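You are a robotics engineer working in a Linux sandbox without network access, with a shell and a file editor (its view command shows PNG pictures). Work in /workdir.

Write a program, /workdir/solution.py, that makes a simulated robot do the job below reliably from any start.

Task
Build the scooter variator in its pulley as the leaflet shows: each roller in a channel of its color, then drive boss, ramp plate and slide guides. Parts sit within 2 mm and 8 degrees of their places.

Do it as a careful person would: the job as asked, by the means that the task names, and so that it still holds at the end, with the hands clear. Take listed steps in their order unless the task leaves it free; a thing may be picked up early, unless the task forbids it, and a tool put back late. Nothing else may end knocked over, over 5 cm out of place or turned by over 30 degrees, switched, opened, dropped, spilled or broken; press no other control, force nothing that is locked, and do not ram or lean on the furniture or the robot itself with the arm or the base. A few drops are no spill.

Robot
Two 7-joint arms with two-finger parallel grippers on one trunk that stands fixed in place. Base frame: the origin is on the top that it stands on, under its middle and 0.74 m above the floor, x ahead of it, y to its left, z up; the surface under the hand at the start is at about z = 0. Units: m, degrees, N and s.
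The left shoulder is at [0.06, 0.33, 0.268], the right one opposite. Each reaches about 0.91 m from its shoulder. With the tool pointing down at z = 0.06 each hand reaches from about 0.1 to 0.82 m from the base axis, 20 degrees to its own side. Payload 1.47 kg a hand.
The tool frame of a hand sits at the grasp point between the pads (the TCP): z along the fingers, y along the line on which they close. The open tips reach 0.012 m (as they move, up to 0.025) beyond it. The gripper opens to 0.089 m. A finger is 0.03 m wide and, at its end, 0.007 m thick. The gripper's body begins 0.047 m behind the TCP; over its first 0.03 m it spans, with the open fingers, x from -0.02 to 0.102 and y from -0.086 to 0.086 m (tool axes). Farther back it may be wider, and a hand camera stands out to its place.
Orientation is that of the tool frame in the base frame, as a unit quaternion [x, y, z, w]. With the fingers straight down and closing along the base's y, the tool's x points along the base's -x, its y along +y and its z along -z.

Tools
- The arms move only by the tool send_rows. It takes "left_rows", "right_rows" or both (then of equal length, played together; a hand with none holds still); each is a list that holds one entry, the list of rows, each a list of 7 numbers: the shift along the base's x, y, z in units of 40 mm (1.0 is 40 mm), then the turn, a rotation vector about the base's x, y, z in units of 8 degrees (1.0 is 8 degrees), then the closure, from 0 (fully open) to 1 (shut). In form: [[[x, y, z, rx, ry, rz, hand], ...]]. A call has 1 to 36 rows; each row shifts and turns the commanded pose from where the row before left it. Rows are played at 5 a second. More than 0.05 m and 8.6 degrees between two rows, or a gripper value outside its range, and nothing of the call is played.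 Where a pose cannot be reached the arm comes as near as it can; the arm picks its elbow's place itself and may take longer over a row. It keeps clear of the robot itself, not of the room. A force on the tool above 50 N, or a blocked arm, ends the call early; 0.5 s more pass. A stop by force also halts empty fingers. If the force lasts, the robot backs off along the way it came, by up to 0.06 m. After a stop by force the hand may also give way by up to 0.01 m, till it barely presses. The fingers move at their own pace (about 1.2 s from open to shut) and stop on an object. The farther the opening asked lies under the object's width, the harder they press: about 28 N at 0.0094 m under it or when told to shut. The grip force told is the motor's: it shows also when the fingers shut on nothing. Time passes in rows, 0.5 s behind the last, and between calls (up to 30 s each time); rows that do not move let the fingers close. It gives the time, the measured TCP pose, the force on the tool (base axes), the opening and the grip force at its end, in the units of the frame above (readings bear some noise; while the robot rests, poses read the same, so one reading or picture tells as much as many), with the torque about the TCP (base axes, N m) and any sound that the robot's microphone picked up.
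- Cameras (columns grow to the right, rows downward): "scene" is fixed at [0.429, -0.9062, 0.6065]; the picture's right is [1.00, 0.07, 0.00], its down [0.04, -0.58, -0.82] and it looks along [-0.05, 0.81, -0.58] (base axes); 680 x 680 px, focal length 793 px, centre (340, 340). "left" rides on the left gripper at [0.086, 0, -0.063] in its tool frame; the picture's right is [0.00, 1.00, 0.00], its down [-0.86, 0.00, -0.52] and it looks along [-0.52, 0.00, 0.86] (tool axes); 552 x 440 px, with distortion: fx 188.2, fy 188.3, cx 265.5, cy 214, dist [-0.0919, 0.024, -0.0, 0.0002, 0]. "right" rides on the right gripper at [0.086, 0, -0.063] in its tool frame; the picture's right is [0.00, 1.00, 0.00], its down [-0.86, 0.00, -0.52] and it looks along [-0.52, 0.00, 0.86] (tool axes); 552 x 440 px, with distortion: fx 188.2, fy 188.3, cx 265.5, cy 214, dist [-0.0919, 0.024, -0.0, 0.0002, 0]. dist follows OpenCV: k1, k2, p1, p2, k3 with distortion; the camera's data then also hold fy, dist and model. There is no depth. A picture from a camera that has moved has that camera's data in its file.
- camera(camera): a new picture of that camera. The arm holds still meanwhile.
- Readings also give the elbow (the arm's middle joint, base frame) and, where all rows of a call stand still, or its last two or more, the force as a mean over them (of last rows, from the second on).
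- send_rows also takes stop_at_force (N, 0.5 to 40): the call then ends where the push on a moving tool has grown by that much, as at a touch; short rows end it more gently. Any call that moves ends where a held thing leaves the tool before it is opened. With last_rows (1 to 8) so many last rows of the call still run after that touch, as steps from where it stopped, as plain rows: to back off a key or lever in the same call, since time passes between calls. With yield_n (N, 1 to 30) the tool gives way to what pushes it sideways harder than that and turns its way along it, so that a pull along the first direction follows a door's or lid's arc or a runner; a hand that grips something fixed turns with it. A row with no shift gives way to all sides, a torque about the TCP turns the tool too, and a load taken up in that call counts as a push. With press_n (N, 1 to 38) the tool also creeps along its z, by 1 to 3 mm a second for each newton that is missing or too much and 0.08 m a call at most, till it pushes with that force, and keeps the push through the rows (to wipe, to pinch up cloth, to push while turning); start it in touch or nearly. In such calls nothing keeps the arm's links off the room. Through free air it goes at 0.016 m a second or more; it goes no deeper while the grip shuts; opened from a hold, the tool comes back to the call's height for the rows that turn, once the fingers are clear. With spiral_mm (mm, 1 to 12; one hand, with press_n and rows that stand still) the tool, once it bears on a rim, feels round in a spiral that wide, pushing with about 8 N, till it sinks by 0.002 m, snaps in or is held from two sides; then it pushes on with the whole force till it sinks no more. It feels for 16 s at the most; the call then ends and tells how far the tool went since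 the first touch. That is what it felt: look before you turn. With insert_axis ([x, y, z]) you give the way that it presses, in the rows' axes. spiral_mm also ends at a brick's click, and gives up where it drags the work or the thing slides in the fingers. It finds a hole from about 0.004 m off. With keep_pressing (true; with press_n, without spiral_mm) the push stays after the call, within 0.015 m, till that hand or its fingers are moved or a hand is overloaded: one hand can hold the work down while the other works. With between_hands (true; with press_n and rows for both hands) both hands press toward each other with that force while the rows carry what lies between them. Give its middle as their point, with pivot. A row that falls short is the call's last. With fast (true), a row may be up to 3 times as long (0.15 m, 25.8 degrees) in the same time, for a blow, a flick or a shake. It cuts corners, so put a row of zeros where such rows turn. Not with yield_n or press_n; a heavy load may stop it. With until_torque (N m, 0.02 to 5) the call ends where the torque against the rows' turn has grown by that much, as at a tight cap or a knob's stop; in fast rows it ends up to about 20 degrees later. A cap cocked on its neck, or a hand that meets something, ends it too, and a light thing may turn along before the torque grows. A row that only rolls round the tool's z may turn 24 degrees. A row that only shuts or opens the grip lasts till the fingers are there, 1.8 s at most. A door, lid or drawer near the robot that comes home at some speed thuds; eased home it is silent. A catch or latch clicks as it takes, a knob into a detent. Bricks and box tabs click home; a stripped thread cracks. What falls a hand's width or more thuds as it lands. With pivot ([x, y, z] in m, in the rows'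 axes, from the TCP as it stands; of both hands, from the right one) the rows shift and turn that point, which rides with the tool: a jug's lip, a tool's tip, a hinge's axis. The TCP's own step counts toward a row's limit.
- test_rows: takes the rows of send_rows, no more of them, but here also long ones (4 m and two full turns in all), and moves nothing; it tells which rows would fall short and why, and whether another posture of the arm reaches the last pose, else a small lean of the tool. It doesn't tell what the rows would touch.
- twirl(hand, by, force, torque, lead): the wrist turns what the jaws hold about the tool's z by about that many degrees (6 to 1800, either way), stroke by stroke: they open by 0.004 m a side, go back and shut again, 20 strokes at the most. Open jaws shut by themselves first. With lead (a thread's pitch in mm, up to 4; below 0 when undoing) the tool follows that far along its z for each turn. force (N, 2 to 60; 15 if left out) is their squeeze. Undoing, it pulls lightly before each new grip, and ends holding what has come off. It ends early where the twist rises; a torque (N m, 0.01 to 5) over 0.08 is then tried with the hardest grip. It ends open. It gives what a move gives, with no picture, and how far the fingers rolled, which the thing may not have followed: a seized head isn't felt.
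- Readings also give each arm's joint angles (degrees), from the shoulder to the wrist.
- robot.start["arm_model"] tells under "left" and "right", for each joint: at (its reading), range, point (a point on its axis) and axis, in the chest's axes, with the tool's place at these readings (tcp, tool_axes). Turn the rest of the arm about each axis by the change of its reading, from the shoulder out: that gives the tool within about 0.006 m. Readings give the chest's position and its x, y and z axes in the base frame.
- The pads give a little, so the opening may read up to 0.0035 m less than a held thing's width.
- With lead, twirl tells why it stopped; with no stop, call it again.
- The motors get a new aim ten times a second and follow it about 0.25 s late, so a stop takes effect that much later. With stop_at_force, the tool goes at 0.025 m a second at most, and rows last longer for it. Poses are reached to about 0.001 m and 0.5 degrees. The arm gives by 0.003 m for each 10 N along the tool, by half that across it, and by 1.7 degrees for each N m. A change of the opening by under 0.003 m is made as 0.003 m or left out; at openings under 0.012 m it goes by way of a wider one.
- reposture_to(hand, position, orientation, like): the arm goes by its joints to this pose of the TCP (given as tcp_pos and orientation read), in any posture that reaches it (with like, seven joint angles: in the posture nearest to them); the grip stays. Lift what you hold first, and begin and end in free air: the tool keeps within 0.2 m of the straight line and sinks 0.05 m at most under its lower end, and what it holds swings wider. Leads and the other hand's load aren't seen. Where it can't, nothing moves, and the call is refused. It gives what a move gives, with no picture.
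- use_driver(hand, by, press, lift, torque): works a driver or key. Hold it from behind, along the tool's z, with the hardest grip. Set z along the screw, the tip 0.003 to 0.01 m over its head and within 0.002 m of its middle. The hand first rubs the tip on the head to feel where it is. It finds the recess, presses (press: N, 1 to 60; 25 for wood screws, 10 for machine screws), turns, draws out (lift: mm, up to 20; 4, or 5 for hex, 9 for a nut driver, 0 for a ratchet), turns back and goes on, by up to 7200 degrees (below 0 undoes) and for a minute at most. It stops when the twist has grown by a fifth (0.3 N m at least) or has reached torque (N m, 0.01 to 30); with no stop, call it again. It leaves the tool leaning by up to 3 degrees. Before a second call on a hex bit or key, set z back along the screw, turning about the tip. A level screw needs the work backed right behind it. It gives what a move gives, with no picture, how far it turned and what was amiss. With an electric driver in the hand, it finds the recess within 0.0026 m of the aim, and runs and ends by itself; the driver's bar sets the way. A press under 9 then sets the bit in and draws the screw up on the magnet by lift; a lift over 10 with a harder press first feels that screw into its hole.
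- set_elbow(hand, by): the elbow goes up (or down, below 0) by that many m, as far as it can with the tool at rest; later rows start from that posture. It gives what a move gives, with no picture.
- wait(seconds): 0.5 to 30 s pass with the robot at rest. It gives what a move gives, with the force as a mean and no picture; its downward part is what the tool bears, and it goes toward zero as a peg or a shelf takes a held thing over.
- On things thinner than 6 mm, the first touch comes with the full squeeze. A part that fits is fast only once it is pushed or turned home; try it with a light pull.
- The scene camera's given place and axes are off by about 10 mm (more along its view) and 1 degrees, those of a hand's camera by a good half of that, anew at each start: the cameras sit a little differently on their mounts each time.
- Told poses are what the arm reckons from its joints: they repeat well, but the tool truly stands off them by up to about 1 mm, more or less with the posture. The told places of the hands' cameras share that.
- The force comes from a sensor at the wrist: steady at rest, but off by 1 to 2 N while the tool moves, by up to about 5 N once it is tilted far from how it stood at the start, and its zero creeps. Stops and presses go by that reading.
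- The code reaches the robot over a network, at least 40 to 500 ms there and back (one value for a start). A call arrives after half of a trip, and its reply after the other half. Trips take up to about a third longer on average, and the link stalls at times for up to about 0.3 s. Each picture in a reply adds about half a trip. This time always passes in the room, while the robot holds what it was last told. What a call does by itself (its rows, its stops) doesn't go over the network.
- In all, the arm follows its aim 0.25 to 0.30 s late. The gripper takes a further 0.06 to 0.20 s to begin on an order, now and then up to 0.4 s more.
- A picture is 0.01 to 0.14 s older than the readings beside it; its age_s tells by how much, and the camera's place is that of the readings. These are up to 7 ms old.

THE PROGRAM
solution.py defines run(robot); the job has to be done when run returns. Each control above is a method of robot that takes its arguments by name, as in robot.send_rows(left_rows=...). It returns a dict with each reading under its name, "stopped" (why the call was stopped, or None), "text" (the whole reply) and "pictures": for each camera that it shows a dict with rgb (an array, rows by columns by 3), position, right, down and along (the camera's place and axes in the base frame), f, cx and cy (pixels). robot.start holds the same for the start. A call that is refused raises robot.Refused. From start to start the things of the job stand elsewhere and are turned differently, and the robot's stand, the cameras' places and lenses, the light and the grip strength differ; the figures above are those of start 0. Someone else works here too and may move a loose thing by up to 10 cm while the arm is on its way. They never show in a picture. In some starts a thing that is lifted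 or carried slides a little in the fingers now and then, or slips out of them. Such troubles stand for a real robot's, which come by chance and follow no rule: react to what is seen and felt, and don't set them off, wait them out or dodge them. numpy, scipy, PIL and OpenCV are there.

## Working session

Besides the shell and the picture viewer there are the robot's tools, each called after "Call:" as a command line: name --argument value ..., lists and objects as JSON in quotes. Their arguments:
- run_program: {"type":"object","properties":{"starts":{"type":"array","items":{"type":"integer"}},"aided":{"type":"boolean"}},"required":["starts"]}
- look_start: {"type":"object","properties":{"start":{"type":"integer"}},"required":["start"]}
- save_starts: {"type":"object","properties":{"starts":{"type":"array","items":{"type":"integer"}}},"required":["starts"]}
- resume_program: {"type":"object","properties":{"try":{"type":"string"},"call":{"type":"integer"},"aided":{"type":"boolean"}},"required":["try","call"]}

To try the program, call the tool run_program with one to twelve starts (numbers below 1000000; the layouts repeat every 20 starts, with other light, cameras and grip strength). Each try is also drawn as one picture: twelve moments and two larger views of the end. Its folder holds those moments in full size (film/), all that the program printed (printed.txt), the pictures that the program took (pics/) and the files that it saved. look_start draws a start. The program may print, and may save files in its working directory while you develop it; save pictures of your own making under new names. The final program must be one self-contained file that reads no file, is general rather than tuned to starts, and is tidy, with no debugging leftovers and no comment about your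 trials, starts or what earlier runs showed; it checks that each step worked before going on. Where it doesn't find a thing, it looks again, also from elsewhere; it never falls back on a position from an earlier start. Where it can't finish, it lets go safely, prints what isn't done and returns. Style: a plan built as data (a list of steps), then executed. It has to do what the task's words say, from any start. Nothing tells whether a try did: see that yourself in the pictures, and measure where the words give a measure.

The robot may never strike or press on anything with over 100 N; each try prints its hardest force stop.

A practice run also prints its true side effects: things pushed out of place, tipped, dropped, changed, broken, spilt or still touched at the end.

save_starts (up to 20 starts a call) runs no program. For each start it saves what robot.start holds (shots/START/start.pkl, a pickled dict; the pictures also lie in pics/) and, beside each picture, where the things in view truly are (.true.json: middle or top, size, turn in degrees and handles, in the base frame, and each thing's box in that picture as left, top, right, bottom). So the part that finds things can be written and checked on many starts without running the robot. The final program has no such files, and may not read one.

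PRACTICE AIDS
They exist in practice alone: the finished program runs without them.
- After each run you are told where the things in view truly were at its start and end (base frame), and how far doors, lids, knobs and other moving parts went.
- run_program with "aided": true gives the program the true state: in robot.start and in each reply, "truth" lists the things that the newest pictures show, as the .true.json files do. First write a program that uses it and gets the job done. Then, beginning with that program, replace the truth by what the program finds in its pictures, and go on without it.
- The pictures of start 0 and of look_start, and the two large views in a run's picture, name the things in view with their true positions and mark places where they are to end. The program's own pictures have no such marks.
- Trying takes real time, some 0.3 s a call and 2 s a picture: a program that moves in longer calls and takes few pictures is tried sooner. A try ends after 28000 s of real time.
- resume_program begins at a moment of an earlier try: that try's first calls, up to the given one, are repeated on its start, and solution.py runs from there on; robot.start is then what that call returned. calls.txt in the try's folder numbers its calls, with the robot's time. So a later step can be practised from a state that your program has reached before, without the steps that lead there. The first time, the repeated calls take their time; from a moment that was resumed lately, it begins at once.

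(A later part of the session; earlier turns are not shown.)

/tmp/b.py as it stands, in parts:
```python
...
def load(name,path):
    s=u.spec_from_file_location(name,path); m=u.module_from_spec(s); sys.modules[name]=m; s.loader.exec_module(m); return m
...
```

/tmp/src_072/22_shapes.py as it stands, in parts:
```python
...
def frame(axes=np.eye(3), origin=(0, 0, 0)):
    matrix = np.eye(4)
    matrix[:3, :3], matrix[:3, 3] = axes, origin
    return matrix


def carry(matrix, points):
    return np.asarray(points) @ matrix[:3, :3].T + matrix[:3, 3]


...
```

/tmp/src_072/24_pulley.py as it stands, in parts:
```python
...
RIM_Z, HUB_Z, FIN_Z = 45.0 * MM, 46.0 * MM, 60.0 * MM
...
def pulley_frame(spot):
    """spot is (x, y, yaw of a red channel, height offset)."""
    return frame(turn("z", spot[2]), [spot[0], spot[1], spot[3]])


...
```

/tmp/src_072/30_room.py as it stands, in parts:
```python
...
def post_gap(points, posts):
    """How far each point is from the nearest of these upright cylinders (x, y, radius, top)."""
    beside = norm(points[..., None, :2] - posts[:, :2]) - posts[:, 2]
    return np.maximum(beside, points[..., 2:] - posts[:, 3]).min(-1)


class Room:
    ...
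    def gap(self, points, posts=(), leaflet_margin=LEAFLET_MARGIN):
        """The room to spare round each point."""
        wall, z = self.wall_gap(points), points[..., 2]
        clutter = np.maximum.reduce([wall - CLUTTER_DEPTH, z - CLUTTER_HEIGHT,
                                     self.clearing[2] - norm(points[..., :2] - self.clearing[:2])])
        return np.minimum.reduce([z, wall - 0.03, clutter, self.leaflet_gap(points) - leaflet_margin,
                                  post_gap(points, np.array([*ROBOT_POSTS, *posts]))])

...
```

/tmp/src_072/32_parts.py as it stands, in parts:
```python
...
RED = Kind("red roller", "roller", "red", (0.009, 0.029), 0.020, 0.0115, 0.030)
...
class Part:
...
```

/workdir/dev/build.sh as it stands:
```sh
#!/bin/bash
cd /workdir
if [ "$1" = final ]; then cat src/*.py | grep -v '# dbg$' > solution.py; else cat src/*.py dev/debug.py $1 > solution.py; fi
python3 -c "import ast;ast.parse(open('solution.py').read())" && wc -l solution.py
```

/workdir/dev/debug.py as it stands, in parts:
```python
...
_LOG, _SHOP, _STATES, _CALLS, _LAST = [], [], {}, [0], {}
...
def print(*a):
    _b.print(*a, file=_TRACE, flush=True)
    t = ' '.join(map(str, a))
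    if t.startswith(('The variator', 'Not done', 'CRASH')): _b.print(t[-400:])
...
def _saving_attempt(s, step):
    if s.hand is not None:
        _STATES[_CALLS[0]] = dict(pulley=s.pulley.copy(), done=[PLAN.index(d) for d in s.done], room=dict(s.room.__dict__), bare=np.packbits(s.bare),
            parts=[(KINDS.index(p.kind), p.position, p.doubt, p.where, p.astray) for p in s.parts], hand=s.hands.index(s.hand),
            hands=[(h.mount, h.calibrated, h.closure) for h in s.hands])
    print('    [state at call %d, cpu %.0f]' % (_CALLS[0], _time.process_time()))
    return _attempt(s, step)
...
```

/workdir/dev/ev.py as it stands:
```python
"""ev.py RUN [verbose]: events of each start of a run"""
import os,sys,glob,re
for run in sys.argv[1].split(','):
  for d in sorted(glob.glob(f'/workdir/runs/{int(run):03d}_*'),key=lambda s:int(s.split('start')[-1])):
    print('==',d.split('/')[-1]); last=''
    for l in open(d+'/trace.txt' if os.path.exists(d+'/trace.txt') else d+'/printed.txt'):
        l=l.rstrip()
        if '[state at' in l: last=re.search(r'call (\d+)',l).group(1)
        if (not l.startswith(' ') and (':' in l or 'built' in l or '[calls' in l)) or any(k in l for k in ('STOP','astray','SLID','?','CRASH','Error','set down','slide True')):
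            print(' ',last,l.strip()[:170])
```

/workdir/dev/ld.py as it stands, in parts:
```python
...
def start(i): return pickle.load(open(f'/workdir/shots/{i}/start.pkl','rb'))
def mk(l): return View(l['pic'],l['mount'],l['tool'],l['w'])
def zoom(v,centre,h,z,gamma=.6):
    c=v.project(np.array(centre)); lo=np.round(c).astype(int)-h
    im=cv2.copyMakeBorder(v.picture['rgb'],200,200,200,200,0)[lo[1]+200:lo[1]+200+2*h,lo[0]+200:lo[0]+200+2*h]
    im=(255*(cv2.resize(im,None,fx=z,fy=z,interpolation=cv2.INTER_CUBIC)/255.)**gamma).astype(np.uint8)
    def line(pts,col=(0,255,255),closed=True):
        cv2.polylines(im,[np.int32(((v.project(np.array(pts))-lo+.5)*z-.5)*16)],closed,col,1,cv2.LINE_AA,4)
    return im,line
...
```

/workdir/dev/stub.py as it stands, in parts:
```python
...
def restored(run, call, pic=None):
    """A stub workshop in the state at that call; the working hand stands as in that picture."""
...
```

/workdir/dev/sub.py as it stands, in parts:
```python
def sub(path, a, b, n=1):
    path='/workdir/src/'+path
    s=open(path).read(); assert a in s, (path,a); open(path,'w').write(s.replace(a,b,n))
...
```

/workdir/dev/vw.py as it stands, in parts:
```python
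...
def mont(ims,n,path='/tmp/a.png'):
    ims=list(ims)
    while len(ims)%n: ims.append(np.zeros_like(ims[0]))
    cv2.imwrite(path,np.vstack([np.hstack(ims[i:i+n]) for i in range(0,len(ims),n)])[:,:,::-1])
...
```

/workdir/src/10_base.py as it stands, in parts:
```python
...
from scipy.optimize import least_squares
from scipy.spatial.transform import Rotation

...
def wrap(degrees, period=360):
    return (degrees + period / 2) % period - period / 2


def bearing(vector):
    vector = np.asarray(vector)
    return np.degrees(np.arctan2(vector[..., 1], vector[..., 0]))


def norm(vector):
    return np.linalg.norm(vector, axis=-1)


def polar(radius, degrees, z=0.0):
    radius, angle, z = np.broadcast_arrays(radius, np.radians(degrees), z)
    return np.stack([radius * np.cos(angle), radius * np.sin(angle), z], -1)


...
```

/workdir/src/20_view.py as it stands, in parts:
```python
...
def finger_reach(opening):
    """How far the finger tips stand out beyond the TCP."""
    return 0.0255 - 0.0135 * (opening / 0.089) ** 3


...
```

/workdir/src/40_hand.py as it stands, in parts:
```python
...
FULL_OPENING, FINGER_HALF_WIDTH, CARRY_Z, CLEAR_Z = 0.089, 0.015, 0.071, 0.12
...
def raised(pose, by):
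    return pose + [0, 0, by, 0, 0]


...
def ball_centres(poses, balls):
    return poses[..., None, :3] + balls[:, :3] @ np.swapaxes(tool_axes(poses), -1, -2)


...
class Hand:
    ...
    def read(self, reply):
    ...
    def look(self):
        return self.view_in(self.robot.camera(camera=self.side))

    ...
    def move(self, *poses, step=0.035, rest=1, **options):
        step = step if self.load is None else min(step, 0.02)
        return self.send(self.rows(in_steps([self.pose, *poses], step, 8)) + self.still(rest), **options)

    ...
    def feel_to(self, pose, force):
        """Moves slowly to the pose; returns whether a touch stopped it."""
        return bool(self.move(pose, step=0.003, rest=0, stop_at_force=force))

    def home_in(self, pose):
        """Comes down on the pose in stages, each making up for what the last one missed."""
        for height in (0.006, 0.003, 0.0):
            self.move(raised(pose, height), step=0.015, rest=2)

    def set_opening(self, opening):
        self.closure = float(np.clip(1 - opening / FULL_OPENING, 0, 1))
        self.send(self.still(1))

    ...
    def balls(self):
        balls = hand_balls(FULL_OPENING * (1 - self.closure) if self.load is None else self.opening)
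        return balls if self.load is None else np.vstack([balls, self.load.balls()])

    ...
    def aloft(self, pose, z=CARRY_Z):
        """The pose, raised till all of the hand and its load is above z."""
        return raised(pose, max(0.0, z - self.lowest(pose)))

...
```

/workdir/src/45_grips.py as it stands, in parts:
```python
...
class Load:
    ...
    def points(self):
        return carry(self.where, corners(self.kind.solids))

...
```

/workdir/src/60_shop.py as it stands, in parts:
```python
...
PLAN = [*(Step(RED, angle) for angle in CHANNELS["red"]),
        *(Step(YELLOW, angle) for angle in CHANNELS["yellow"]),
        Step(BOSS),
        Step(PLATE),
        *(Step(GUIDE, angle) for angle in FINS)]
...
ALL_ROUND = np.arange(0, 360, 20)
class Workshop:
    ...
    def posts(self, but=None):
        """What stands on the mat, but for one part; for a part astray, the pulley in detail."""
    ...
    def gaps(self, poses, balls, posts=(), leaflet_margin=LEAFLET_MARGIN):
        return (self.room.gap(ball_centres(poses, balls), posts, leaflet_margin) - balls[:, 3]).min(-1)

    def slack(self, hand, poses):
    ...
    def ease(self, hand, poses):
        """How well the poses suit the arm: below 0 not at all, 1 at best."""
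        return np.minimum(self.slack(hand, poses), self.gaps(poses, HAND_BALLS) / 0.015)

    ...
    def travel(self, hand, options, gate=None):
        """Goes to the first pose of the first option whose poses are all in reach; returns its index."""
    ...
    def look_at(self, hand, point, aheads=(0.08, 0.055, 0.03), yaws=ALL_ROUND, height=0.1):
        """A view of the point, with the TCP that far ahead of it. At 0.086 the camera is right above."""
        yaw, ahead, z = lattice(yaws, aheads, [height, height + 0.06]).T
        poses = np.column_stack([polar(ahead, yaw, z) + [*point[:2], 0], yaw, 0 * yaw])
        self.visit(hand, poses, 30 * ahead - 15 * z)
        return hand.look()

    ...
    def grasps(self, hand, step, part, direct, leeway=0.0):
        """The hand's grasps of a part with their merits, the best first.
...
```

```bash
cd /workdir; for s in 176 187 199; do echo "=== $s"; tail -12 runs/077_start$s/trace.txt | cut -c1-220; tail -5 runs/077_start$s/printed.txt | cut -c1-300; ls runs/077_start$s; tail -3 runs/077_start$s/calls.txt; done; sed -n 80,125p dev/debug.py
```

```text
=== 176
    [pic 11 free_hand]
    [pic 12 review]
    pulley [-0.36 -0.13  0.02 -0.2 ] 136.0
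    astray red roller [ 37.9 -21.3  41. ]
red roller at 0 degrees
    [state at call 58, cpu 14]
    [pic 13 examine]
    [pic 14 examine]
    hypotheses [(0, 0.616), (0, 0.611), (0, 0.619), (2, 0.444), (2, 0.443), (2, 0.444), (1, 0.434), (2, 0.444), (2, 0.503), (2, 0.503), (2, 0.445)]
    hovers [22.1, 22.4, 22.8, 15.7, 16.0, 15.9, 26.3, 15.1, 16.4, 16.3, 15.8]
    tilted 11.3 0.359
    examined [ 388.  -248.2   38.9] 0.3 [ 387.6 -248.5   43.9] 0.0 up [0. 0. 1.] 0.434
calls.txt
film
film.png
pics
printed.txt
solution.py
trace.txt
62 84.9 s test_rows
63 87.0 s send_rows
64 87.1 s camera
=== 187
    [pic 32 free_hand]
    [pic 33 review]
    pulley [-0.77 -0.23  7.19  0.1 ] 114.0
    astray yellow roller [ 0.3 44.3 41. ]
yellow roller at 60 degrees
    [state at call 185, cpu 47]
    [pic 34 examine]
    [pic 35 examine]
    hypotheses [(0, 0.387), (0, 0.371), (0, 0.408), (2, 0.296), (2, 0.292), (2, 0.302), (2, 0.271), (1, 0.2), (2, 0.264), (2, 0.292), (2, 0.28)]
    hovers [19.3, 18.6, 20.6, 16.3, 16.2, 16.4, 16.4, 17.2, 17.6, 16.2, 15.7]
    tilted 12.7 0.164
    examined [317.1 187.9  40.6] 0.1 [317.2 187.7  34.8] 0.0 up [0. 0. 1.] 0.2
calls.txt
film
film.png
pics
printed.txt
solution.py
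trace.txt
189 273.6 s test_rows
190 275.6 s send_rows
191 275.7 s camera
=== 199
    [pic 46 free_hand]
    [pic 47 review]
    pulley [0.42 0.11 0.7  0.02] 129.0
    astray red roller [-17.1 -34.7  41. ]
red roller at 240 degrees
    [state at call 276, cpu 52]
    [pic 48 examine]
    [pic 49 examine]
    hypotheses [(0, 0.63), (0, 0.542), (0, 0.547), (2, 0.463), (2, 0.473), (2, 0.484), (2, 0.485), (2, 0.458), (2, 0.486), (1, 0.428), (2, 0.492)]
    hovers [23.2, 19.4, 20.4, 18.2, 18.5, 20.6, 20.1, 18.0, 20.3, 23.6, 19.3]
    tilted 5.5 0.435
    examined [395.6 206.8  47.2] 0.7 [395.9 207.5  41.2] 0.0 up [0. 0. 1.] 0.428
calls.txt
film
film.png
pics
printed.txt
solution.py
trace.txt
280 381.4 s test_rows
281 383.4 s send_rows
282 383.5 s camera
def run(robot):
    try:
        _run(_Robot(robot))
    except Exception:
        print('CRASH', traceback.format_exc())
    finally:
        print('[calls %d]' % _CALLS[0])
        pickle.dump(_ELB, open('elbow.pkl', 'wb')); pickle.dump(_LOG, open('log.pkl', 'wb')); pickle.dump(_STATES, open('states.pkl', 'wb'))
```

```bash
cd /workdir; python3 dev/ev.py 077 | cut -c1-170 | head -150; free -m; df -h /workdir /tmp | cat
```

```text
== 077_start176
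  4 TEST DROP? red roller at 0 degrees [ 6. 10.] 11.0
  4 LANDED? r 43 a -29 z 36 tilt 153 yaw 161
  4 red roller at 0 degrees: test drop
  4 astray red roller [ 37.9 -21.3  41. ]
== 077_start180
  63 TEST DROP? red roller at 120 degrees [ 5. -3.] 6.0
  63 LANDED? r 29 a 0 z 36 tilt 90 yaw -180
  63 LANDED? r 45 a 92 z 37 tilt 97 yaw 101
  63 red roller at 120 degrees: test drop
  63 astray red roller [-2.3 43.1 41. ]
  94 set down [ 0.39  -0.369  0.042 90.     0.   ] [ 0.  -0.1  0.7]
  214 TEST DROP? yellow roller at 180 degrees [-7. -9.] 11.0
  214 LANDED? r 29 a 61 z 36 tilt 90 yaw -119
  214 LANDED? r 36 a 150 z 46 tilt 109 yaw 138
  214 LANDED? r 190 a 21 z 20 tilt 90 yaw -126
  214 yellow roller at 180 degrees: test drop
  214 astray yellow roller [-33.6  19.   41. ]
  248 set down [  0.394  -0.369   0.038 180.    -12.   ] [ 0.4  0.3 -0. ]
  306 TEST DROP? yellow roller at 300 degrees [-2.  5.] 5.0
  306 LANDED? r 30 a 61 z 36 tilt 90 yaw -120
  306 LANDED? r 29 a 178 z 36 tilt 90 yaw -0
  306 LANDED? r 34 a -86 z 44 tilt 29 yaw 150
  306 yellow roller at 300 degrees: test drop
  306 astray yellow roller [  1.3 -35.6  41. ]
  337 yellow roller at 300 degrees: the fingers missed the yellow roller
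  337 astray yellow roller [  1.2 -36.1  41. ]
  362 set down [  0.54   -0.198   0.042 270.     42.   ] [ 0.8 -0.6 -0.8]
  387 The variator is built.
  387 [calls 426]
== 077_start182
  208 TEST DROP? yellow roller at 300 degrees [-4.  5.] 6.0
  208 LANDED? r 45 a -122 z 49 tilt 114 yaw 1
  208 LANDED? r 29 a 61 z 36 tilt 90 yaw -122
  208 LANDED? r 29 a 179 z 36 tilt 90 yaw -180
  208 yellow roller at 300 degrees: test drop
  208 roller? [1.   0.67 0.  ]
  208 astray yellow roller [-23.5 -41.   41. ]
  245 set down [ 0.418  0.016  0.038 60.     0.   ] [-0.7  0.4  0.3]
  271 The variator is built.
  271 [calls 310]
== 077_start183
  70 [call 89 STOP] stopped in row 5 (left hand): the held thing left the tool; the commanded pose is now the measured one
  70 red roller at 120 degrees: the red roller slipped out of the fingers
  196 TEST DROP? yellow roller at 180 degrees [-2. -9.] 9.0
  196 LANDED? r 29 a 59 z 36 tilt 90 yaw 60
  196 LANDED? r 34 a 153 z 44 tilt 142 yaw -175
  196 yellow roller at 180 degrees: test drop
  196 astray yellow roller [-32.4  16.   41. ]
  232 set down [ 0.189 -0.035  0.037 30.    42.   ] [-0.7 -0.4  1.6]
  292 The variator is built.
  292 [calls 332]
== 077_start187
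  58 TEST DROP? red roller at 120 degrees [-2. -5.] 5.0
  58 LANDED? r 29 a -1 z 37 tilt 90 yaw 180
  58 LANDED? r 28 a 121 z 37 tilt 90 yaw 121
  58 red roller at 120 degrees: test drop
  125 TEST DROP? yellow roller at 60 degrees [-11.   4.] 12.0
  125 LANDED? r 45 a 90 z 38 tilt 15 yaw 145
  125 LANDED? r 186 a -65 z 21 tilt 90 yaw 147
  125 yellow roller at 60 degrees: test drop
  125 astray yellow roller [-1.5 45.  41. ]
  156 yellow roller at 60 degrees: the fingers missed the yellow roller
  156 astray yellow roller [ 0.3 44.3 41. ]
== 077_start191
  176 [call 195 STOP] stopped in row 23 (left hand): the held thing left the tool; the commanded pose is now the measured one
  176 yellow roller at 180 degrees: the yellow roller slipped out of the fingers
  237 The variator is built.
  237 [calls 280]
== 077_start193
  55 [call 97 STOP] stopped in row 5 (left hand): the held thing left the tool; the commanded pose is now the measured one
  55 red roller at 120 degrees: the red roller slipped out of the fingers
  107 set down [  0.177  -0.065   0.032 120.      0.   ] [ 0.2 -0.4 -1.6]
  164 [call 194 STOP] stopped in row 11 (left hand): the held thing left the tool; the commanded pose is now the measured one
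  164 red roller at 240 degrees: the red roller slipped out of the fingers
  236 TEST DROP? yellow roller at 60 degrees [-0. -7.] 7.0
  236 LANDED? r 31 a 60 z 41 tilt 43 yaw 164
  236 LANDED? r 198 a 75 z 20 tilt 90 yaw -133
  236 yellow roller at 60 degrees: test drop
  236 roller? [0.93 0.75 0.48]
  236 astray yellow roller [17.5 27.5 41. ]
  268 astray yellow roller [19.6 31.6 41. ]
  290 yellow roller at 60 degrees: the fingers missed the yellow roller
  290 astray yellow roller [19.  29.4 41. ]
  316 astray yellow roller [20.4 31.9 41. ]
  345 yellow roller at 180 degrees: the fingers missed the yellow roller
  345 astray yellow roller [19.3 30.1 41. ]
  369 yellow roller at 180 degrees: the fingers missed the yellow roller
  369 astray yellow roller [19.5 30.3 41. ]
  393 astray yellow roller [20.1 32.3 41. ]
  413 yellow roller at 300 degrees: the fingers missed the yellow roller
  413 astray yellow roller [18.1 29.1 41. ]
  448 astray yellow roller [19.9 31.9 41. ]
  468 astray yellow roller [20.  32.5 41. ]
  488 yellow roller at 60 degrees: the fingers missed the yellow roller
  488 roller? [0.96 0.82 0.5 ]
  488 astray yellow roller [17.2 26.1 41. ]
  513 astray yellow roller [20.2 32.2 41. ]
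  542 [call 557 STOP] stopped in row 3 (right hand): the held thing left the tool; the commanded pose is now the measured one
  542 yellow roller at 180 degrees: the yellow roller slipped out of the fingers
  542 astray yellow roller [19.  29.5 41. ]
  566 astray yellow roller [20.  31.8 41. ]
  586 yellow roller at 180 degrees: the fingers missed the yellow roller
  586 astray yellow roller [18.7 29.6 41. ]
  610 astray yellow roller [20.5 33.5 41. ]
  640 yellow roller at 300 degrees: the fingers missed the yellow roller
  640 astray yellow roller [19.8 31.3 41. ]
  665 set down [  0.225  -0.101   0.035 180.     42.   ] [ 0.2  0.  -0.6]
  723 yellow roller at 180 degrees: the yellow roller is not where it was seen
  766 TEST DROP? yellow roller at 300 degrees [11. -6.] 12.0
  766 LANDED? r 35 a -88 z 45 tilt 145 yaw 168
  766 LANDED? r 28 a 61 z 37 tilt 90 yaw 60
  766 LANDED? r 29 a 180 z 37 tilt 90 yaw 180
  766 yellow roller at 300 degrees: test drop
  766 astray yellow roller [  1.4 -35.   41. ]
  801 set down [  0.416  -0.437   0.041 240.     42.   ] [ 0.4 -0.1  0.8]
  828 The variator is built.
  828 [calls 868]
== 077_start199
  4 TEST DROP? red roller at 0 degrees [6. 3.] 6.0
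  4 LANDED? r 31 a 4 z 41 tilt 43 yaw 14
  4 LANDED? r 177 a -84 z 20 tilt 90 yaw 96
  4 red roller at 0 degrees: test drop
  4 roller? [0.89 0.33 0.5 ]
  4 astray red roller [31.7  1.5 41. ]
  62 astray red roller [35.4  1.  41. ]
  84 red roller at 0 degrees: the fingers missed the red roller
  84 astray red roller [33.7  1.1 41. ]
  108 astray red roller [37.6  1.3 41. ]
  152 set down [ 0.346  0.051  0.035  0.    42.   ] [ 0.1  0.1 -0.6]
  212 TEST DROP? red roller at 240 degrees [ 4. -5.] 6.0
  212 LANDED? r 29 a 120 z 36 tilt 90 yaw -60
  212 LANDED? r 30 a -116 z 41 tilt 138 yaw 73
  212 red roller at 240 degrees: test drop
  212 roller? [0.75 0.33 0.5 ]
  212 astray red roller [-14.9 -28.4  41. ]
  254 astray red roller [-17.1 -34.7  41. ]
               total        used        free      shared  buff/cache   available
Mem:            3984         351        3582          13         273        3632
Swap:              0           0           0
Filesystem      Size  Used Avail Use% Mounted on
/dev/vda        252G   21G   61G  26% /
/dev/vda        252G   21G   61G  26% /
```

```bash
cd /workdir; cat dev/stub.py; cat > /tmp/c.py <<'E'
exec(open('/workdir/dev/stub.py').read())
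import tracemalloc
S=pickle.load(open('/workdir/runs/077_start180/states.pkl','rb')); call=sorted(S)[3]
s=restored('077_start180',call)
where=pulley_frame(s.pulley)@frame(np.eye(3),polar(0.043,-29,0.04))
part=Part(RED,where[:3,3],0.0,where,astray=True); s.parts.append(part)
tracemalloc.start(); t=time.time()
try:
    import resource; resource.setrlimit(resource.RLIMIT_AS,(3500<<20,3500<<20))
    g=s.grasps(s.hand,PLAN[0],part,False); print(len(g))
except MemoryError as e: print('MemoryError',e)
print('peak MB',tracemalloc.get_traced_memory()[1]>>20,'s',time.time()-t)
E
python3 /tmp/c.py
```

```text
exec(open('/workdir/dev/ld.py').read())
class Stub:
    class Refused(Exception): pass
    def __init__(s,i): s.start=start(i); s.state=dict(s.start); s.n=0
    def send_rows(s,**k):
        for side in HANDS:
            for row in k.get(side+'_rows',[[]])[0]:
                s.state[side+'_tcp_pos']=np.array(s.state[side+'_tcp_pos'])+0.04*np.array(row[:3])
                s.state[side+'_orientation']=(Rotation.from_rotvec(8*np.array(row[3:6]),degrees=True)*Rotation.from_quat(s.state[side+'_orientation'])).as_quat()
        return dict(s.state,stopped=None)
    def test_rows(s,**k): return dict(text='every row is in reach')
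    def camera(s,camera): return s.start
def shop_of(i):
    shop=Workshop(Stub(i)); shop.look_round()
    P=[t for t in truth(i) if t['name']=='variator pulley'][0]
    shop.pulley=np.array([*P['centre'][:2],P['yaw'],0.0])
    # the mat as the calibration views would show it: the wall is 0.48 behind the pulley
    return shop
def restored(run, call, pic=None):
    """A stub workshop in the state at that call; the working hand stands as in that picture."""
    d=load(run,'states.pkl')[call]; s=Workshop(Stub(0))
    s.pulley = d['pulley']; s.done = {PLAN[i] for i in d['done']}; s.room = Room(np.zeros(3)); s.room.__dict__.update(d['room'])
    s.bare = np.unpackbits(d['bare'])[:s.bare.size].reshape(s.bare.shape) > 0
    s.parts = [Part(KINDS[k], *rest) for k, *rest in d['parts']]; s.hand = s.hands[d['hand']]
    for h, (m, c, cl) in zip(s.hands, d['hands']): h.mount, h.calibrated, h.closure = m, c, cl
    if pic is not None:
        l=load(run)[pic]; h=s.hand=s.hands[HANDS.index(l['side'])]
        s.robot.state[h.side+'_tcp_pos']=l['tool'][:3,3]; s.robot.state[h.side+'_orientation']=Rotation.from_matrix(l['tool'][:3,:3]).as_quat(); h.read(dict(s.robot.state,stopped=None))
    return s
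Stub.reposture_to=lambda s,**k: dict(s.state,stopped=None)Traceback (most recent call last):
  File "/tmp/c.py", line 4, in <module>
    s=restored('077_start180',call)
  File "<string>", line 21, in restored
  File "/workdir/dev/vw.py", line 5, in load
    return pickle.load(open(glob.glob(f'/workdir/runs/{int(r):03d}_start{s or "*"}/{name}')[0],'rb'))
                                                       ~~~^^^
ValueError: invalid literal for int() with base 10: '077_start180'
```

```bash
cd /workdir; sed -i "s/restored('077_start180',call)/restored('77.180',call)/" /tmp/c.py; sed -n 1,6p dev/vw.py; python3 /tmp/c.py
```

```text
import pickle,sys,cv2,numpy as np
def load(run,name='log.pkl'):
    import glob
    run=str(run); r,_,s=run.partition('.')
    return pickle.load(open(glob.glob(f'/workdir/runs/{int(r):03d}_start{s or "*"}/{name}')[0],'rb'))
def mont(ims,n,path='/tmp/a.png'):
19
peak MB 2532 s 13.269893884658813
```

```bash
cd /workdir; python3 - <<'E'
exec(open('/workdir/dev/sub.py').read())
sub('60_shop.py','''        return (self.room.gap(ball_centres(poses, balls), posts, leaflet_margin) - balls[:, 3]).min(-1)
''','''        """The room to spare round the balls in each pose; in batches, as all at once takes too much memory."""
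        batches = np.array_split(poses.reshape(-1, 5), poses.size // 500 + 1)
        gaps = [self.room.gap(ball_centres(batch, balls), posts, leaflet_margin) - balls[:, 3] for batch in batches]
        return np.concatenate(gaps).min(-1).reshape(poses.shape[:-1])
''')
sub('30_room.py','''    beside = norm(points[..., None, :2] - posts[:, :2]) - posts[:, 2]
    return np.maximum(beside, points[..., 2:] - posts[:, 3]).min(-1)
''','''    flat = points.reshape(-1, 3)
    beside = cdist(flat[:, :2], posts[:, :2]) - posts[:, 2]
    return np.maximum(beside, flat[:, 2:] - posts[:, 3]).min(-1).reshape(points.shape[:-1])
''')
sub('10_base.py','from scipy.spatial.transform import Rotation','from scipy.spatial.distance import cdist\nfrom scipy.spatial.transform import Rotation')
s=open('dev/debug.py').read()
s=s.replace("print('    [state at call %d, cpu %.0f]' % (_CALLS[0], _time.process_time()))","import resource; print('    [state at call %d, cpu %.0f, rss %d]' % (_CALLS[0], _time.process_time(), resource.getrusage(0).ru_maxrss >> 10))")
open('dev/debug.py','w').write(s)
E
python3 /tmp/c.py; sed -n '236,668p' runs/077_start193/trace.txt | grep -E "examined|stray grasp|gripped|shoved|astray|missed|slipped|set down|STOP" | cut -c1-170
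```

```text
19
peak MB 27 s 3.5642709732055664
    examined [ 334.6 -248.6   41.1] 0.2 [ 334.4 -249.2   41.3] 136.8 up [ 0.   -0.71  0.71] 0.293
    stray grasp [25.7 30.  74.6] [47. 24.] 0.018 0.032 77
    gripped 0.0 [ 2.5 -1.3  3.1] [1.3 0.7 5.1]
yellow roller at 300 degrees: the fingers missed the yellow roller
    astray yellow roller [18.1 29.1 41. ]
    examined [ 336.2 -252.1   40.6] 0.3 [ 337.1 -252.2   40.5] 137.0 up [ 0.   -0.71  0.71] 0.365
    shoved [ 0.9 -1.1  3.6] [ 1.5 -1.8  3.2]
    astray yellow roller [19.9 31.9 41. ]
    examined [ 334.2 -249.5   41.5] 0.4 [ 335.  -249.4   41.5] 137.0 up [ 0.   -0.71  0.71] 0.351
    shoved [ 0.7 -1.1  2. ] [ 1.  -2.1  3.3]
    astray yellow roller [20.  32.5 41. ]
    examined [ 333.8 -248.6   41.3] 0.1 [ 333.2 -248.3   40.8] -142.3 up [ 0.   -0.71  0.71] 0.385
    stray grasp [22.6 37.5 73.5] [128.   0.] 0.018 0.025 8
    gripped 0.0 [ 0.2 -0.3  4. ] [-0.5  0.   1.4]
yellow roller at 60 degrees: the fingers missed the yellow roller
    astray yellow roller [17.2 26.1 41. ]
    examined [ 338.2 -253.7   41.3] 0.2 [ 338.2 -255.2   40. ] 142.5 up [ 0.   -0.71  0.71] 0.35
    shoved [ 1.5 -0.5  3.8] [ 2.1 -3.8  5.1]
    astray yellow roller [20.2 32.2 41. ]
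    examined [ 333.7 -249.1   39.8] 0.2 [ 333.9 -250.1   39.7] 149.1 up [ 0.   -0.71  0.71] 0.338
    stray grasp [24.2 30.3 73.2] [-121.    0.] 0.018 0.032 58
    gripped 0.0192 [-0.2 -0.1 -1.1] [ 0.2 -0.4  1.2]
    [call 557 STOP] stopped in row 3 (right hand): the held thing left the tool; the commanded pose is now the measured one
yellow roller at 180 degrees: the yellow roller slipped out of the fingers
    astray yellow roller [19.  29.5 41. ]
    examined [ 336.2 -250.    40.5] 0.1 [ 336.5 -251.1   39.9] 147.6 up [ 0.   -0.71  0.71] 0.328
    shoved [ 1.3 -0.3  3.6] [ 2.3 -3.5  4.6]
    astray yellow roller [20.  31.8 41. ]
    examined [ 334.9 -247.7   40. ] 0.0 [ 335.  -248.8   40.4] 147.3 up [ 0.   -0.71  0.71] 0.318
    stray grasp [24.2 30.1 73.8] [-123.    0.] 0.018 0.032 42
    gripped 0.0 [3.5 0.3 4.2] [ 0.7 -4.4 11.9]
yellow roller at 180 degrees: the fingers missed the yellow roller
    astray yellow roller [18.7 29.6 41. ]
    examined [ 338.2 -248.5   41.3] 0.1 [ 337.8 -249.2   40.7] 128.0 up [ 0.   -0.71  0.71] 0.295
    shoved [ 0.8 -1.1  3.5] [ 1.2 -1.8  3.4]
    astray yellow roller [20.5 33.5 41. ]
    examined [ 335.1 -244.9   41.7] 0.4 [ 334.8 -244.8   41.2] -143.3 up [ 0.   -0.71  0.71] 0.317
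    stray grasp [23.  39.2 73.6] [127.  12.] 0.018 0.025 11
    gripped 0.0 [ 0.5 -0.3  3.3] [ 0.  -0.2  0.7]
yellow roller at 300 degrees: the fingers missed the yellow roller
    astray yellow roller [19.8 31.3 41. ]
    examined [ 336.7 -246.6   42.4] 0.0 [ 337.  -246.8   41.7] 135.9 up [ 0.   -0.71  0.71] 0.295
    stray grasp [24.3 29.2 71.5] [-134.    0.] 0.018 0.032 83
    gripped 0.0196 [ 0.3 -0.4 -1.2] [ 1.1 -0.6  2.9]
    set down [  0.225  -0.101   0.035 180.     42.   ] [ 0.2  0.  -0.6]
    examined [240.8 -98.6  11. ] 0.1 [240.6 -98.8   7.6] 87.2 up [ 0. -1.  0.] 0.064
    gripped 0.0148 [ 0.6 -0.2  0.3] [0.1 0.4 0.6]
    examined [ 178.6 -193.1   20.1] 0.0 [ 178.4 -193.5   21.5] 126.6 up [ 0. -1.  0.] 0.031
    gripped 0.0148 [-0.2 -0.1  0. ] [ 0.3 -0.7  0.1]
    examined [ 103.8 -184.9   22.4] 0.1 [ 103.7 -185.2   22.7] 127.7 up [ 0. -1.  0.] 0.032
    gripped 0.0148 [-0.1  0.3  0.4] [-0.3 -0.8  0.8]
    astray yellow roller [  1.4 -35.   41. ]
    examined [ 388.4 -291.9   44.4] 0.8 [ 388.4 -292.8   43.4] 169.4 up [ 0.   -0.71  0.71] 0.208
    stray grasp [ 16.6 -30.3  73.8] [-101.    0.] 0.018 0.032 44
    gripped 0.0189 [ 0.2 -0.4 -1.5] [-0.4 -0.7  0.6]
    set down [  0.416  -0.437   0.041 240.     42.   ] [ 0.4 -0.1  0.8]
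    examined [ 420.8 -432.8   10.9] 0.2 [ 420.9 -432.8    8. ] 150.6 up [ 0. -1.  0.] 0.059
    gripped 0.0152 [-0.4  0.2  0.6] [-0.4 -0.7  0.6]
```

```bash
cd /workdir; sed -n '236,668p' runs/077_start193/trace.txt | grep -nE "state at|stray grasp|gripped|shoved|review" | cut -c1-110 | head -70; cat > /tmp/d.py <<'E'
exec(open('/workdir/dev/ld.py').read())
L=load('77.193'); T=[]
for i,l in enumerate(L):
    if l['tag']=='review' and l['truth']:
        P=[t for t in l['truth'] if t['name']=='variator pulley']
        s=l['pulley']; 
        for t in l['truth']:
            d=carry(np.linalg.inv(pulley_frame(s)),t['centre'])
            if t['name']=='yellow roller' and norm(d[:2])<0.06 and d[2]>0.038 and P:
                yaw=s[2]+wrap(P[0]['yaw']-s[2],120)
                d=carry(np.linalg.inv(pulley_frame([*P[0]['centre'][:2],yaw,0])),t['centre'])
                print(i,l['call'],'r %.1f a %.1f z %.0f tilt %s yaw %.0f  pulley yaw %s'%(norm(d[:2])*1e3,bearing(d),d[2]*1e3,t['tilt'],wrap(t['yaw']-yaw),P[0]['yaw']))
                if len(T)<8: T.append(zoom(mk(l),t['centre'],40,4,0.8)[0])
mont(T,4,'/tmp/a.png')
E
python3 /tmp/d.py
```

```text
3:    stray grasp [25.7 30.  74.6] [47. 24.] 0.018 0.032 77
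4:    gripped 0.0 [ 2.5 -1.3  3.1] [1.3 0.7 5.1]
7:    [pic 73 review]
11:    [state at call 448, cpu 84]
18:    shoved [ 0.9 -1.1  3.6] [ 1.5 -1.8  3.2]
20:    [pic 77 review]
24:    [state at call 468, cpu 88]
31:    shoved [ 0.7 -1.1  2. ] [ 1.  -2.1  3.3]
33:    [pic 81 review]
37:    [state at call 488, cpu 92]
44:    stray grasp [22.6 37.5 73.5] [128.   0.] 0.018 0.025 8
45:    gripped 0.0 [ 0.2 -0.3  4. ] [-0.5  0.   1.4]
48:    [pic 85 review]
53:    [state at call 513, cpu 101]
60:    shoved [ 1.5 -0.5  3.8] [ 2.1 -3.8  5.1]
62:    [pic 89 review]
66:    [state at call 542, cpu 105]
73:    stray grasp [24.2 30.3 73.2] [-121.    0.] 0.018 0.032 58
74:    gripped 0.0192 [-0.2 -0.1 -1.1] [ 0.2 -0.4  1.2]
78:    [pic 93 review]
82:    [state at call 566, cpu 110]
89:    shoved [ 1.3 -0.3  3.6] [ 2.3 -3.5  4.6]
91:    [pic 97 review]
95:    [state at call 586, cpu 114]
102:    stray grasp [24.2 30.1 73.8] [-123.    0.] 0.018 0.032 42
103:    gripped 0.0 [3.5 0.3 4.2] [ 0.7 -4.4 11.9]
106:    [pic 101 review]
110:    [state at call 610, cpu 119]
117:    shoved [ 0.8 -1.1  3.5] [ 1.2 -1.8  3.4]
119:    [pic 105 review]
123:    [state at call 640, cpu 124]
130:    stray grasp [23.  39.2 73.6] [127.  12.] 0.018 0.025 11
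131:    gripped 0.0 [ 0.5 -0.3  3.3] [ 0.  -0.2  0.7]
134:    [pic 109 review]
138:    [state at call 665, cpu 133]
145:    stray grasp [24.3 29.2 71.5] [-134.    0.] 0.018 0.032 83
146:    gripped 0.0196 [ 0.3 -0.4 -1.2] [ 1.1 -0.6  2.9]
148:    [pic 112 review]
151:    [state at call 691, cpu 138]
162:    gripped 0.0148 [ 0.6 -0.2  0.3] [0.1 0.4 0.6]
166:    [pic 117 review]
169:    [state at call 723, cpu 145]
174:    [state at call 734, cpu 146]
185:    gripped 0.0148 [-0.2 -0.1  0. ] [ 0.3 -0.7  0.1]
189:    [pic 123 review]
192:    [state at call 766, cpu 152]
203:    gripped 0.0148 [-0.1  0.3  0.4] [-0.3 -0.8  0.8]
211:    [pic 129 review]
215:    [state at call 801, cpu 157]
222:    stray grasp [ 16.6 -30.3  73.8] [-101.    0.] 0.018 0.032 44
223:    gripped 0.0189 [ 0.2 -0.4 -1.5] [-0.4 -0.7  0.6]
225:    [pic 132 review]
228:    [state at call 828, cpu 163]
239:    gripped 0.0152 [-0.4  0.2  0.6] [-0.4 -0.7  0.6]
243:    [pic 137 review]
45 268 r 31.9 a 58.8 z 41 tilt 43 yaw 164  pulley yaw -40.0
49 290 r 36.1 a 58.4 z 42 tilt 41 yaw 152  pulley yaw -40.0
53 316 r 34.0 a 57.4 z 41 tilt 44 yaw 149  pulley yaw -40.0
57 345 r 35.4 a 57.3 z 42 tilt 44 yaw 135  pulley yaw -40.0
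61 369 r 34.0 a 58.6 z 41 tilt 42 yaw 136  pulley yaw -46.0
65 393 r 34.4 a 56.5 z 41 tilt 42 yaw 143  pulley yaw -51.0
69 413 r 37.2 a 57.3 z 42 tilt 40 yaw 130  pulley yaw -51.0
73 448 r 33.6 a 57.5 z 41 tilt 43 yaw 115  pulley yaw -51.0
77 468 r 36.4 a 58.2 z 42 tilt 43 yaw 106  pulley yaw -51.0
81 488 r 37.2 a 57.3 z 42 tilt 42 yaw 100  pulley yaw -51.0
85 513 r 30.0 a 56.9 z 41 tilt 45 yaw 98  pulley yaw -50.0
89 542 r 36.4 a 57.2 z 42 tilt 43 yaw 93  pulley yaw -50.0
93 566 r 33.6 a 57.5 z 41 tilt 42 yaw 91  pulley yaw -51.0
97 586 r 35.8 a 56.9 z 42 tilt 42 yaw 80  pulley yaw -51.0
101 610 r 34.1 a 57.8 z 41 tilt 39 yaw 78  pulley yaw -56.0
105 640 r 39.1 a 58.5 z 42 tilt 39 yaw 80  pulley yaw -56.0
109 665 r 36.9 a 57.8 z 42 tilt 41 yaw 72  pulley yaw -55.0
129 801 r 34.4 a -87.8 z 44 tilt 145 yaw 168  pulley yaw -58.0
```

View /tmp/a.png

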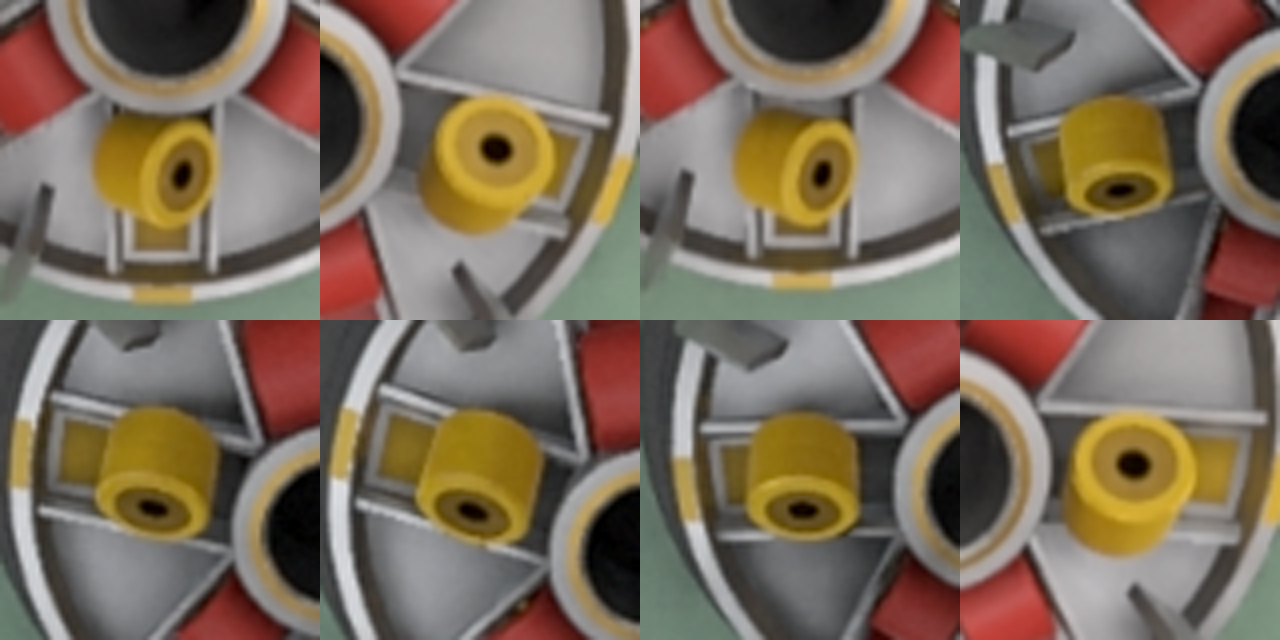

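```bash
cd /workdir; cat dev/res.sh; cat > dev/x_tip.py <<'E'
def _where(s, hand, name):
    s.look_at(hand, s.pulley, [0.055], ALL_ROUND, 0.11)
    T = _LOG[-1]['truth']
    for t in T:
        d = carry(np.linalg.inv(pulley_frame(s.pulley)), t['centre'])
        if t['name'] == name and norm(d[:2]) < 0.15: _b.print('AT r %.0f a %.0f z %.0f tilt %s' % (norm(d[:2]) * 1e3, bearing(d), d[2] * 1e3, t['tilt']))
def _tip(self, hand, part):
    heading = self.pulley[2] + 60 * round((bearing(part.position[:2] - self.pulley[:2]) - self.pulley[2]) / 60)
    across = polar(1, heading + 90)
    across *= np.sign(part.where[2, 2] * part.where[:3, 2] @ across) * _SIGN
    middle = polar(0.022, heading, _Z + finger_reach(0.0)) + [*self.pulley[:2], 0]
    start, end = middle + _FROM * across, middle + _TO * across
    poses = sorted((np.r_[start, heading + side, 0] for side in (0, 180)), key=lambda pose: -self.ease(hand, pose))
    pose = poses[self.travel(hand, [[raised(pose, 0.03), pose] for pose in poses])]
    hand.set_opening(0.0)
    hand.home_in(raised(pose, 0.004))
    a = hand.feel_to(pose, 3)
    b = hand.feel_to(np.r_[end[:2], hand.pose[2], pose[3:]], 8)
    _b.print("TIPPED", a, b, ((hand.pose[:3] - end) * 1000).round(1), hand.force)
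    hand.move(hand.aloft(hand.pose), step=0.01); hand.set_opening(FULL_OPENING)
    _where(self, hand, part.kind.name)
    raise SystemExit
Workshop.shove = _tip
E
(cat dev/x_tip.py; echo '_SIGN,_Z,_FROM,_TO=1,0.0495,0.017,-0.012') > /tmp/x.py; dev/res.sh 77.193 268 /tmp/x.py
```

```text
#!/bin/bash
# res.sh RUN.START CALL [extra.py]
cd /workdir
python3 - "$@" <<'P' > /tmp/res.py
import sys,pickle,glob,base64
sys.path.insert(0,'/workdir/dev')
from vw import load
call=int(sys.argv[2])
d=load(sys.argv[1],'states.pkl')[call]
print('_BLOB=%r'%base64.b64encode(pickle.dumps(d)))
print('def _look_round(s):\n    _CALLS[0]=%d\n    _restore(s,_BLOB)\n    s.touched=True; s.settle(PLAN[0])\nWorkshop.look_round=_look_round'%call)
if len(sys.argv)>3: print(open(sys.argv[3]).read())
P
dev/build.sh /tmp/res.py
2186 solution.py
```

Call:
resume_program --try "077_start193" --call 268 --aided true

```text
start 193: the program ran to its end; ended at 527 s after 22 calls; force stops 0; side effects: none; picture: runs/078_start193/film.png
truly, at the start (base frame, m): red roller middle [0.072, -0.144, 0.02], turned -53.0 degrees; yellow roller middle [0.104, -0.185, 0.02], turned -53.0 degrees; red roller middle [0.135, -0.226, 0.02], turned -53.0 degrees; yellow roller middle [0.115, -0.111, 0.02], turned -53.0 degrees; red roller middle [0.147, -0.152, 0.02], turned -53.0 degrees; yellow roller middle [0.178, -0.194, 0.02], turned -53.0 degrees; drive boss middle [0.526, -0.246, 0.025], turned -26.0 degrees; ramp plate middle [0.522, -0.407, 0.01], turned -7.0 degrees; slide guide middle [0.489, -0.522, 0.008], turned -81.0 degrees; slide guide middle [0.275, -0.449, 0.008], turned 172.0 degrees; slide guide middle [0.328, -0.574, 0.008], turned -160.0 degrees; leaflet middle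 [0.614, -0.107, 0.133], turned -50.0 degrees; variator pulley middle [0.357, -0.279, 0.035], turned -45.0 degrees; roller rest middle [0.126, -0.169, 0.007], turned -53.0 degrees
truly, at the end (base frame, m): red roller middle [0.33, -0.288, 0.036], turned -161.0 degrees; yellow roller middle [0.104, -0.185, 0.02], turned -53.0 degrees; red roller middle [0.379, -0.298, 0.036], turned 139.0 degrees; yellow roller middle [0.336, -0.258, 0.041], turned -114.0 degrees; red roller middle [0.363, -0.251, 0.036], turned -101.0 degrees; yellow roller middle [0.178, -0.194, 0.02], turned -53.0 degrees; drive boss middle [0.526, -0.246, 0.025], turned -26.0 degrees; ramp plate middle [0.522, -0.407, 0.01], turned -7.0 degrees; slide guide middle [0.489, -0.522, 0.008], turned -81.0 degrees; slide guide middle [0.275, -0.449, 0.008], turned 172.0 degrees; slide guide middle [0.328, -0.574, 0.008], turned -160.0 degrees; variator pulley middle [0.357, -0.279, 0.035], turned -41.0 degrees; roller rest middle [0.126, -0.169, 0.007], turned -53.0 degrees; leaflet middle [0.614, -0.107, 0.133], turned -50.0 degrees
TIPPED False False [ 0.  -1.5  3.3] [-1.  -0.9  5.4]
AT r 29 a 57 z 41 tilt 46
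```

```bash
cd /workdir; cat > dev/x_scoop.py <<'E'
def _where(s, hand, name, look=True):
    s.look_at(hand, s.pulley, [0.055], ALL_ROUND, 0.11) if look else hand.look()
    T = _LOG[-1]['truth']
    for t in T:
        d = carry(np.linalg.inv(pulley_frame(s.pulley)), t['centre'])
        if t['name'] == name and norm(d[:2]) < 0.15: _b.print('AT r %.0f a %.0f z %.0f tilt %s' % (norm(d[:2]) * 1e3, bearing(d), d[2] * 1e3, t['tilt']))
def _scoop(self, hand, part):
    heading = self.pulley[2] + 60 * round((bearing(part.position[:2] - self.pulley[:2]) - self.pulley[2]) / 60)
    middle = polar(_R, heading, HUB_Z + finger_reach(_W)) + [*self.pulley[:2], 0]
    poses = sorted((np.r_[middle, heading + side, 0] for side in (-90, 90)), key=lambda pose: -self.ease(hand, pose))
    pose = poses[self.travel(hand, [[raised(pose, 0.03), pose] for pose in poses])]
    hand.set_opening(_W)
    hand.home_in(raised(pose, 0.005))
    a = hand.feel_to(raised(pose, -0.003), 3)
    _b.print("DOWN", a, ((hand.pose - pose)[:3] * 1000).round(1), hand.force)
    hand.set_opening(0.0)
    _b.print("SHUT", hand.opening, ((hand.pose - pose)[:3] * 1000).round(1), hand.force)
    _where(self, hand, part.kind.name, False)
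    hand.feel_to(raised(hand.pose, 0.015), 15)
    hand.move(raised(hand.pose, 0.02), rest=3)
    _b.print("UP", hand.opening)
    _where(self, hand, part.kind.name, False)
    raise SystemExit
Workshop.shove = _scoop
E
(cat dev/x_scoop.py; echo '_R,_W=0.041,0.048') > /tmp/x.py; dev/res.sh 77.193 268 /tmp/x.py
```

```text
2187 solution.py
```

Call:
resume_program --try "077_start193" --call 268 --aided true

```text
start 193: the program ran to its end; ended at 526 s after 22 calls; force stops 0; side effects: va roller3 is still touched; picture: runs/079_start193/film.png
truly, at the start (base frame, m): red roller middle [0.072, -0.144, 0.02], turned -53.0 degrees; yellow roller middle [0.104, -0.185, 0.02], turned -53.0 degrees; red roller middle [0.135, -0.226, 0.02], turned -53.0 degrees; yellow roller middle [0.115, -0.111, 0.02], turned -53.0 degrees; red roller middle [0.147, -0.152, 0.02], turned -53.0 degrees; yellow roller middle [0.178, -0.194, 0.02], turned -53.0 degrees; drive boss middle [0.526, -0.246, 0.025], turned -26.0 degrees; ramp plate middle [0.522, -0.407, 0.01], turned -7.0 degrees; slide guide middle [0.489, -0.522, 0.008], turned -81.0 degrees; slide guide middle [0.275, -0.449, 0.008], turned 172.0 degrees; slide guide middle [0.328, -0.574, 0.008], turned -160.0 degrees; leaflet middle [0.614, -0.107, 0.133], turned -50.0 degrees; variator pulley middle [0.357, -0.279, 0.035], turned -45.0 degrees; roller rest middle [0.126, -0.169, 0.007], turned -53.0 degrees
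truly, at the end (base frame, m): red roller middle [0.33, -0.288, 0.036], turned -160.0 degrees; yellow roller middle [0.104, -0.185, 0.02], turned -53.0 degrees; red roller middle [0.379, -0.298, 0.036], turned 140.0 degrees; yellow roller middle [0.327, -0.251, 0.077], turned -101.0 degrees; red roller middle [0.363, -0.251, 0.036], turned -101.0 degrees; yellow roller middle [0.178, -0.194, 0.02], turned -53.0 degrees; drive boss middle [0.526, -0.246, 0.025], turned -26.0 degrees; ramp plate middle [0.522, -0.407, 0.01], turned -7.0 degrees; slide guide middle [0.489, -0.522, 0.008], turned -81.0 degrees; slide guide middle [0.275, -0.449, 0.008], turned 172.0 degrees; slide guide middle [0.328, -0.574, 0.008], turned -160.0 degrees; variator pulley middle [0.357, -0.279, 0.035], turned -40.0 degrees; roller rest middle [0.126, -0.169, 0.007], turned -53.0 degrees; leaflet middle [0.614, -0.107, 0.133], turned -50.0 degrees
DOWN True [ 0.2  0.2 -0.8] [-0.1  0.6  1.3]
SHUT 0.02 [-0.1 -0.5  0.7] [-0.4  0.7  3.4]
AT r 40 a 60 z 43 tilt 48
UP 0.02
AT r 41 a 59 z 77 tilt 48
```

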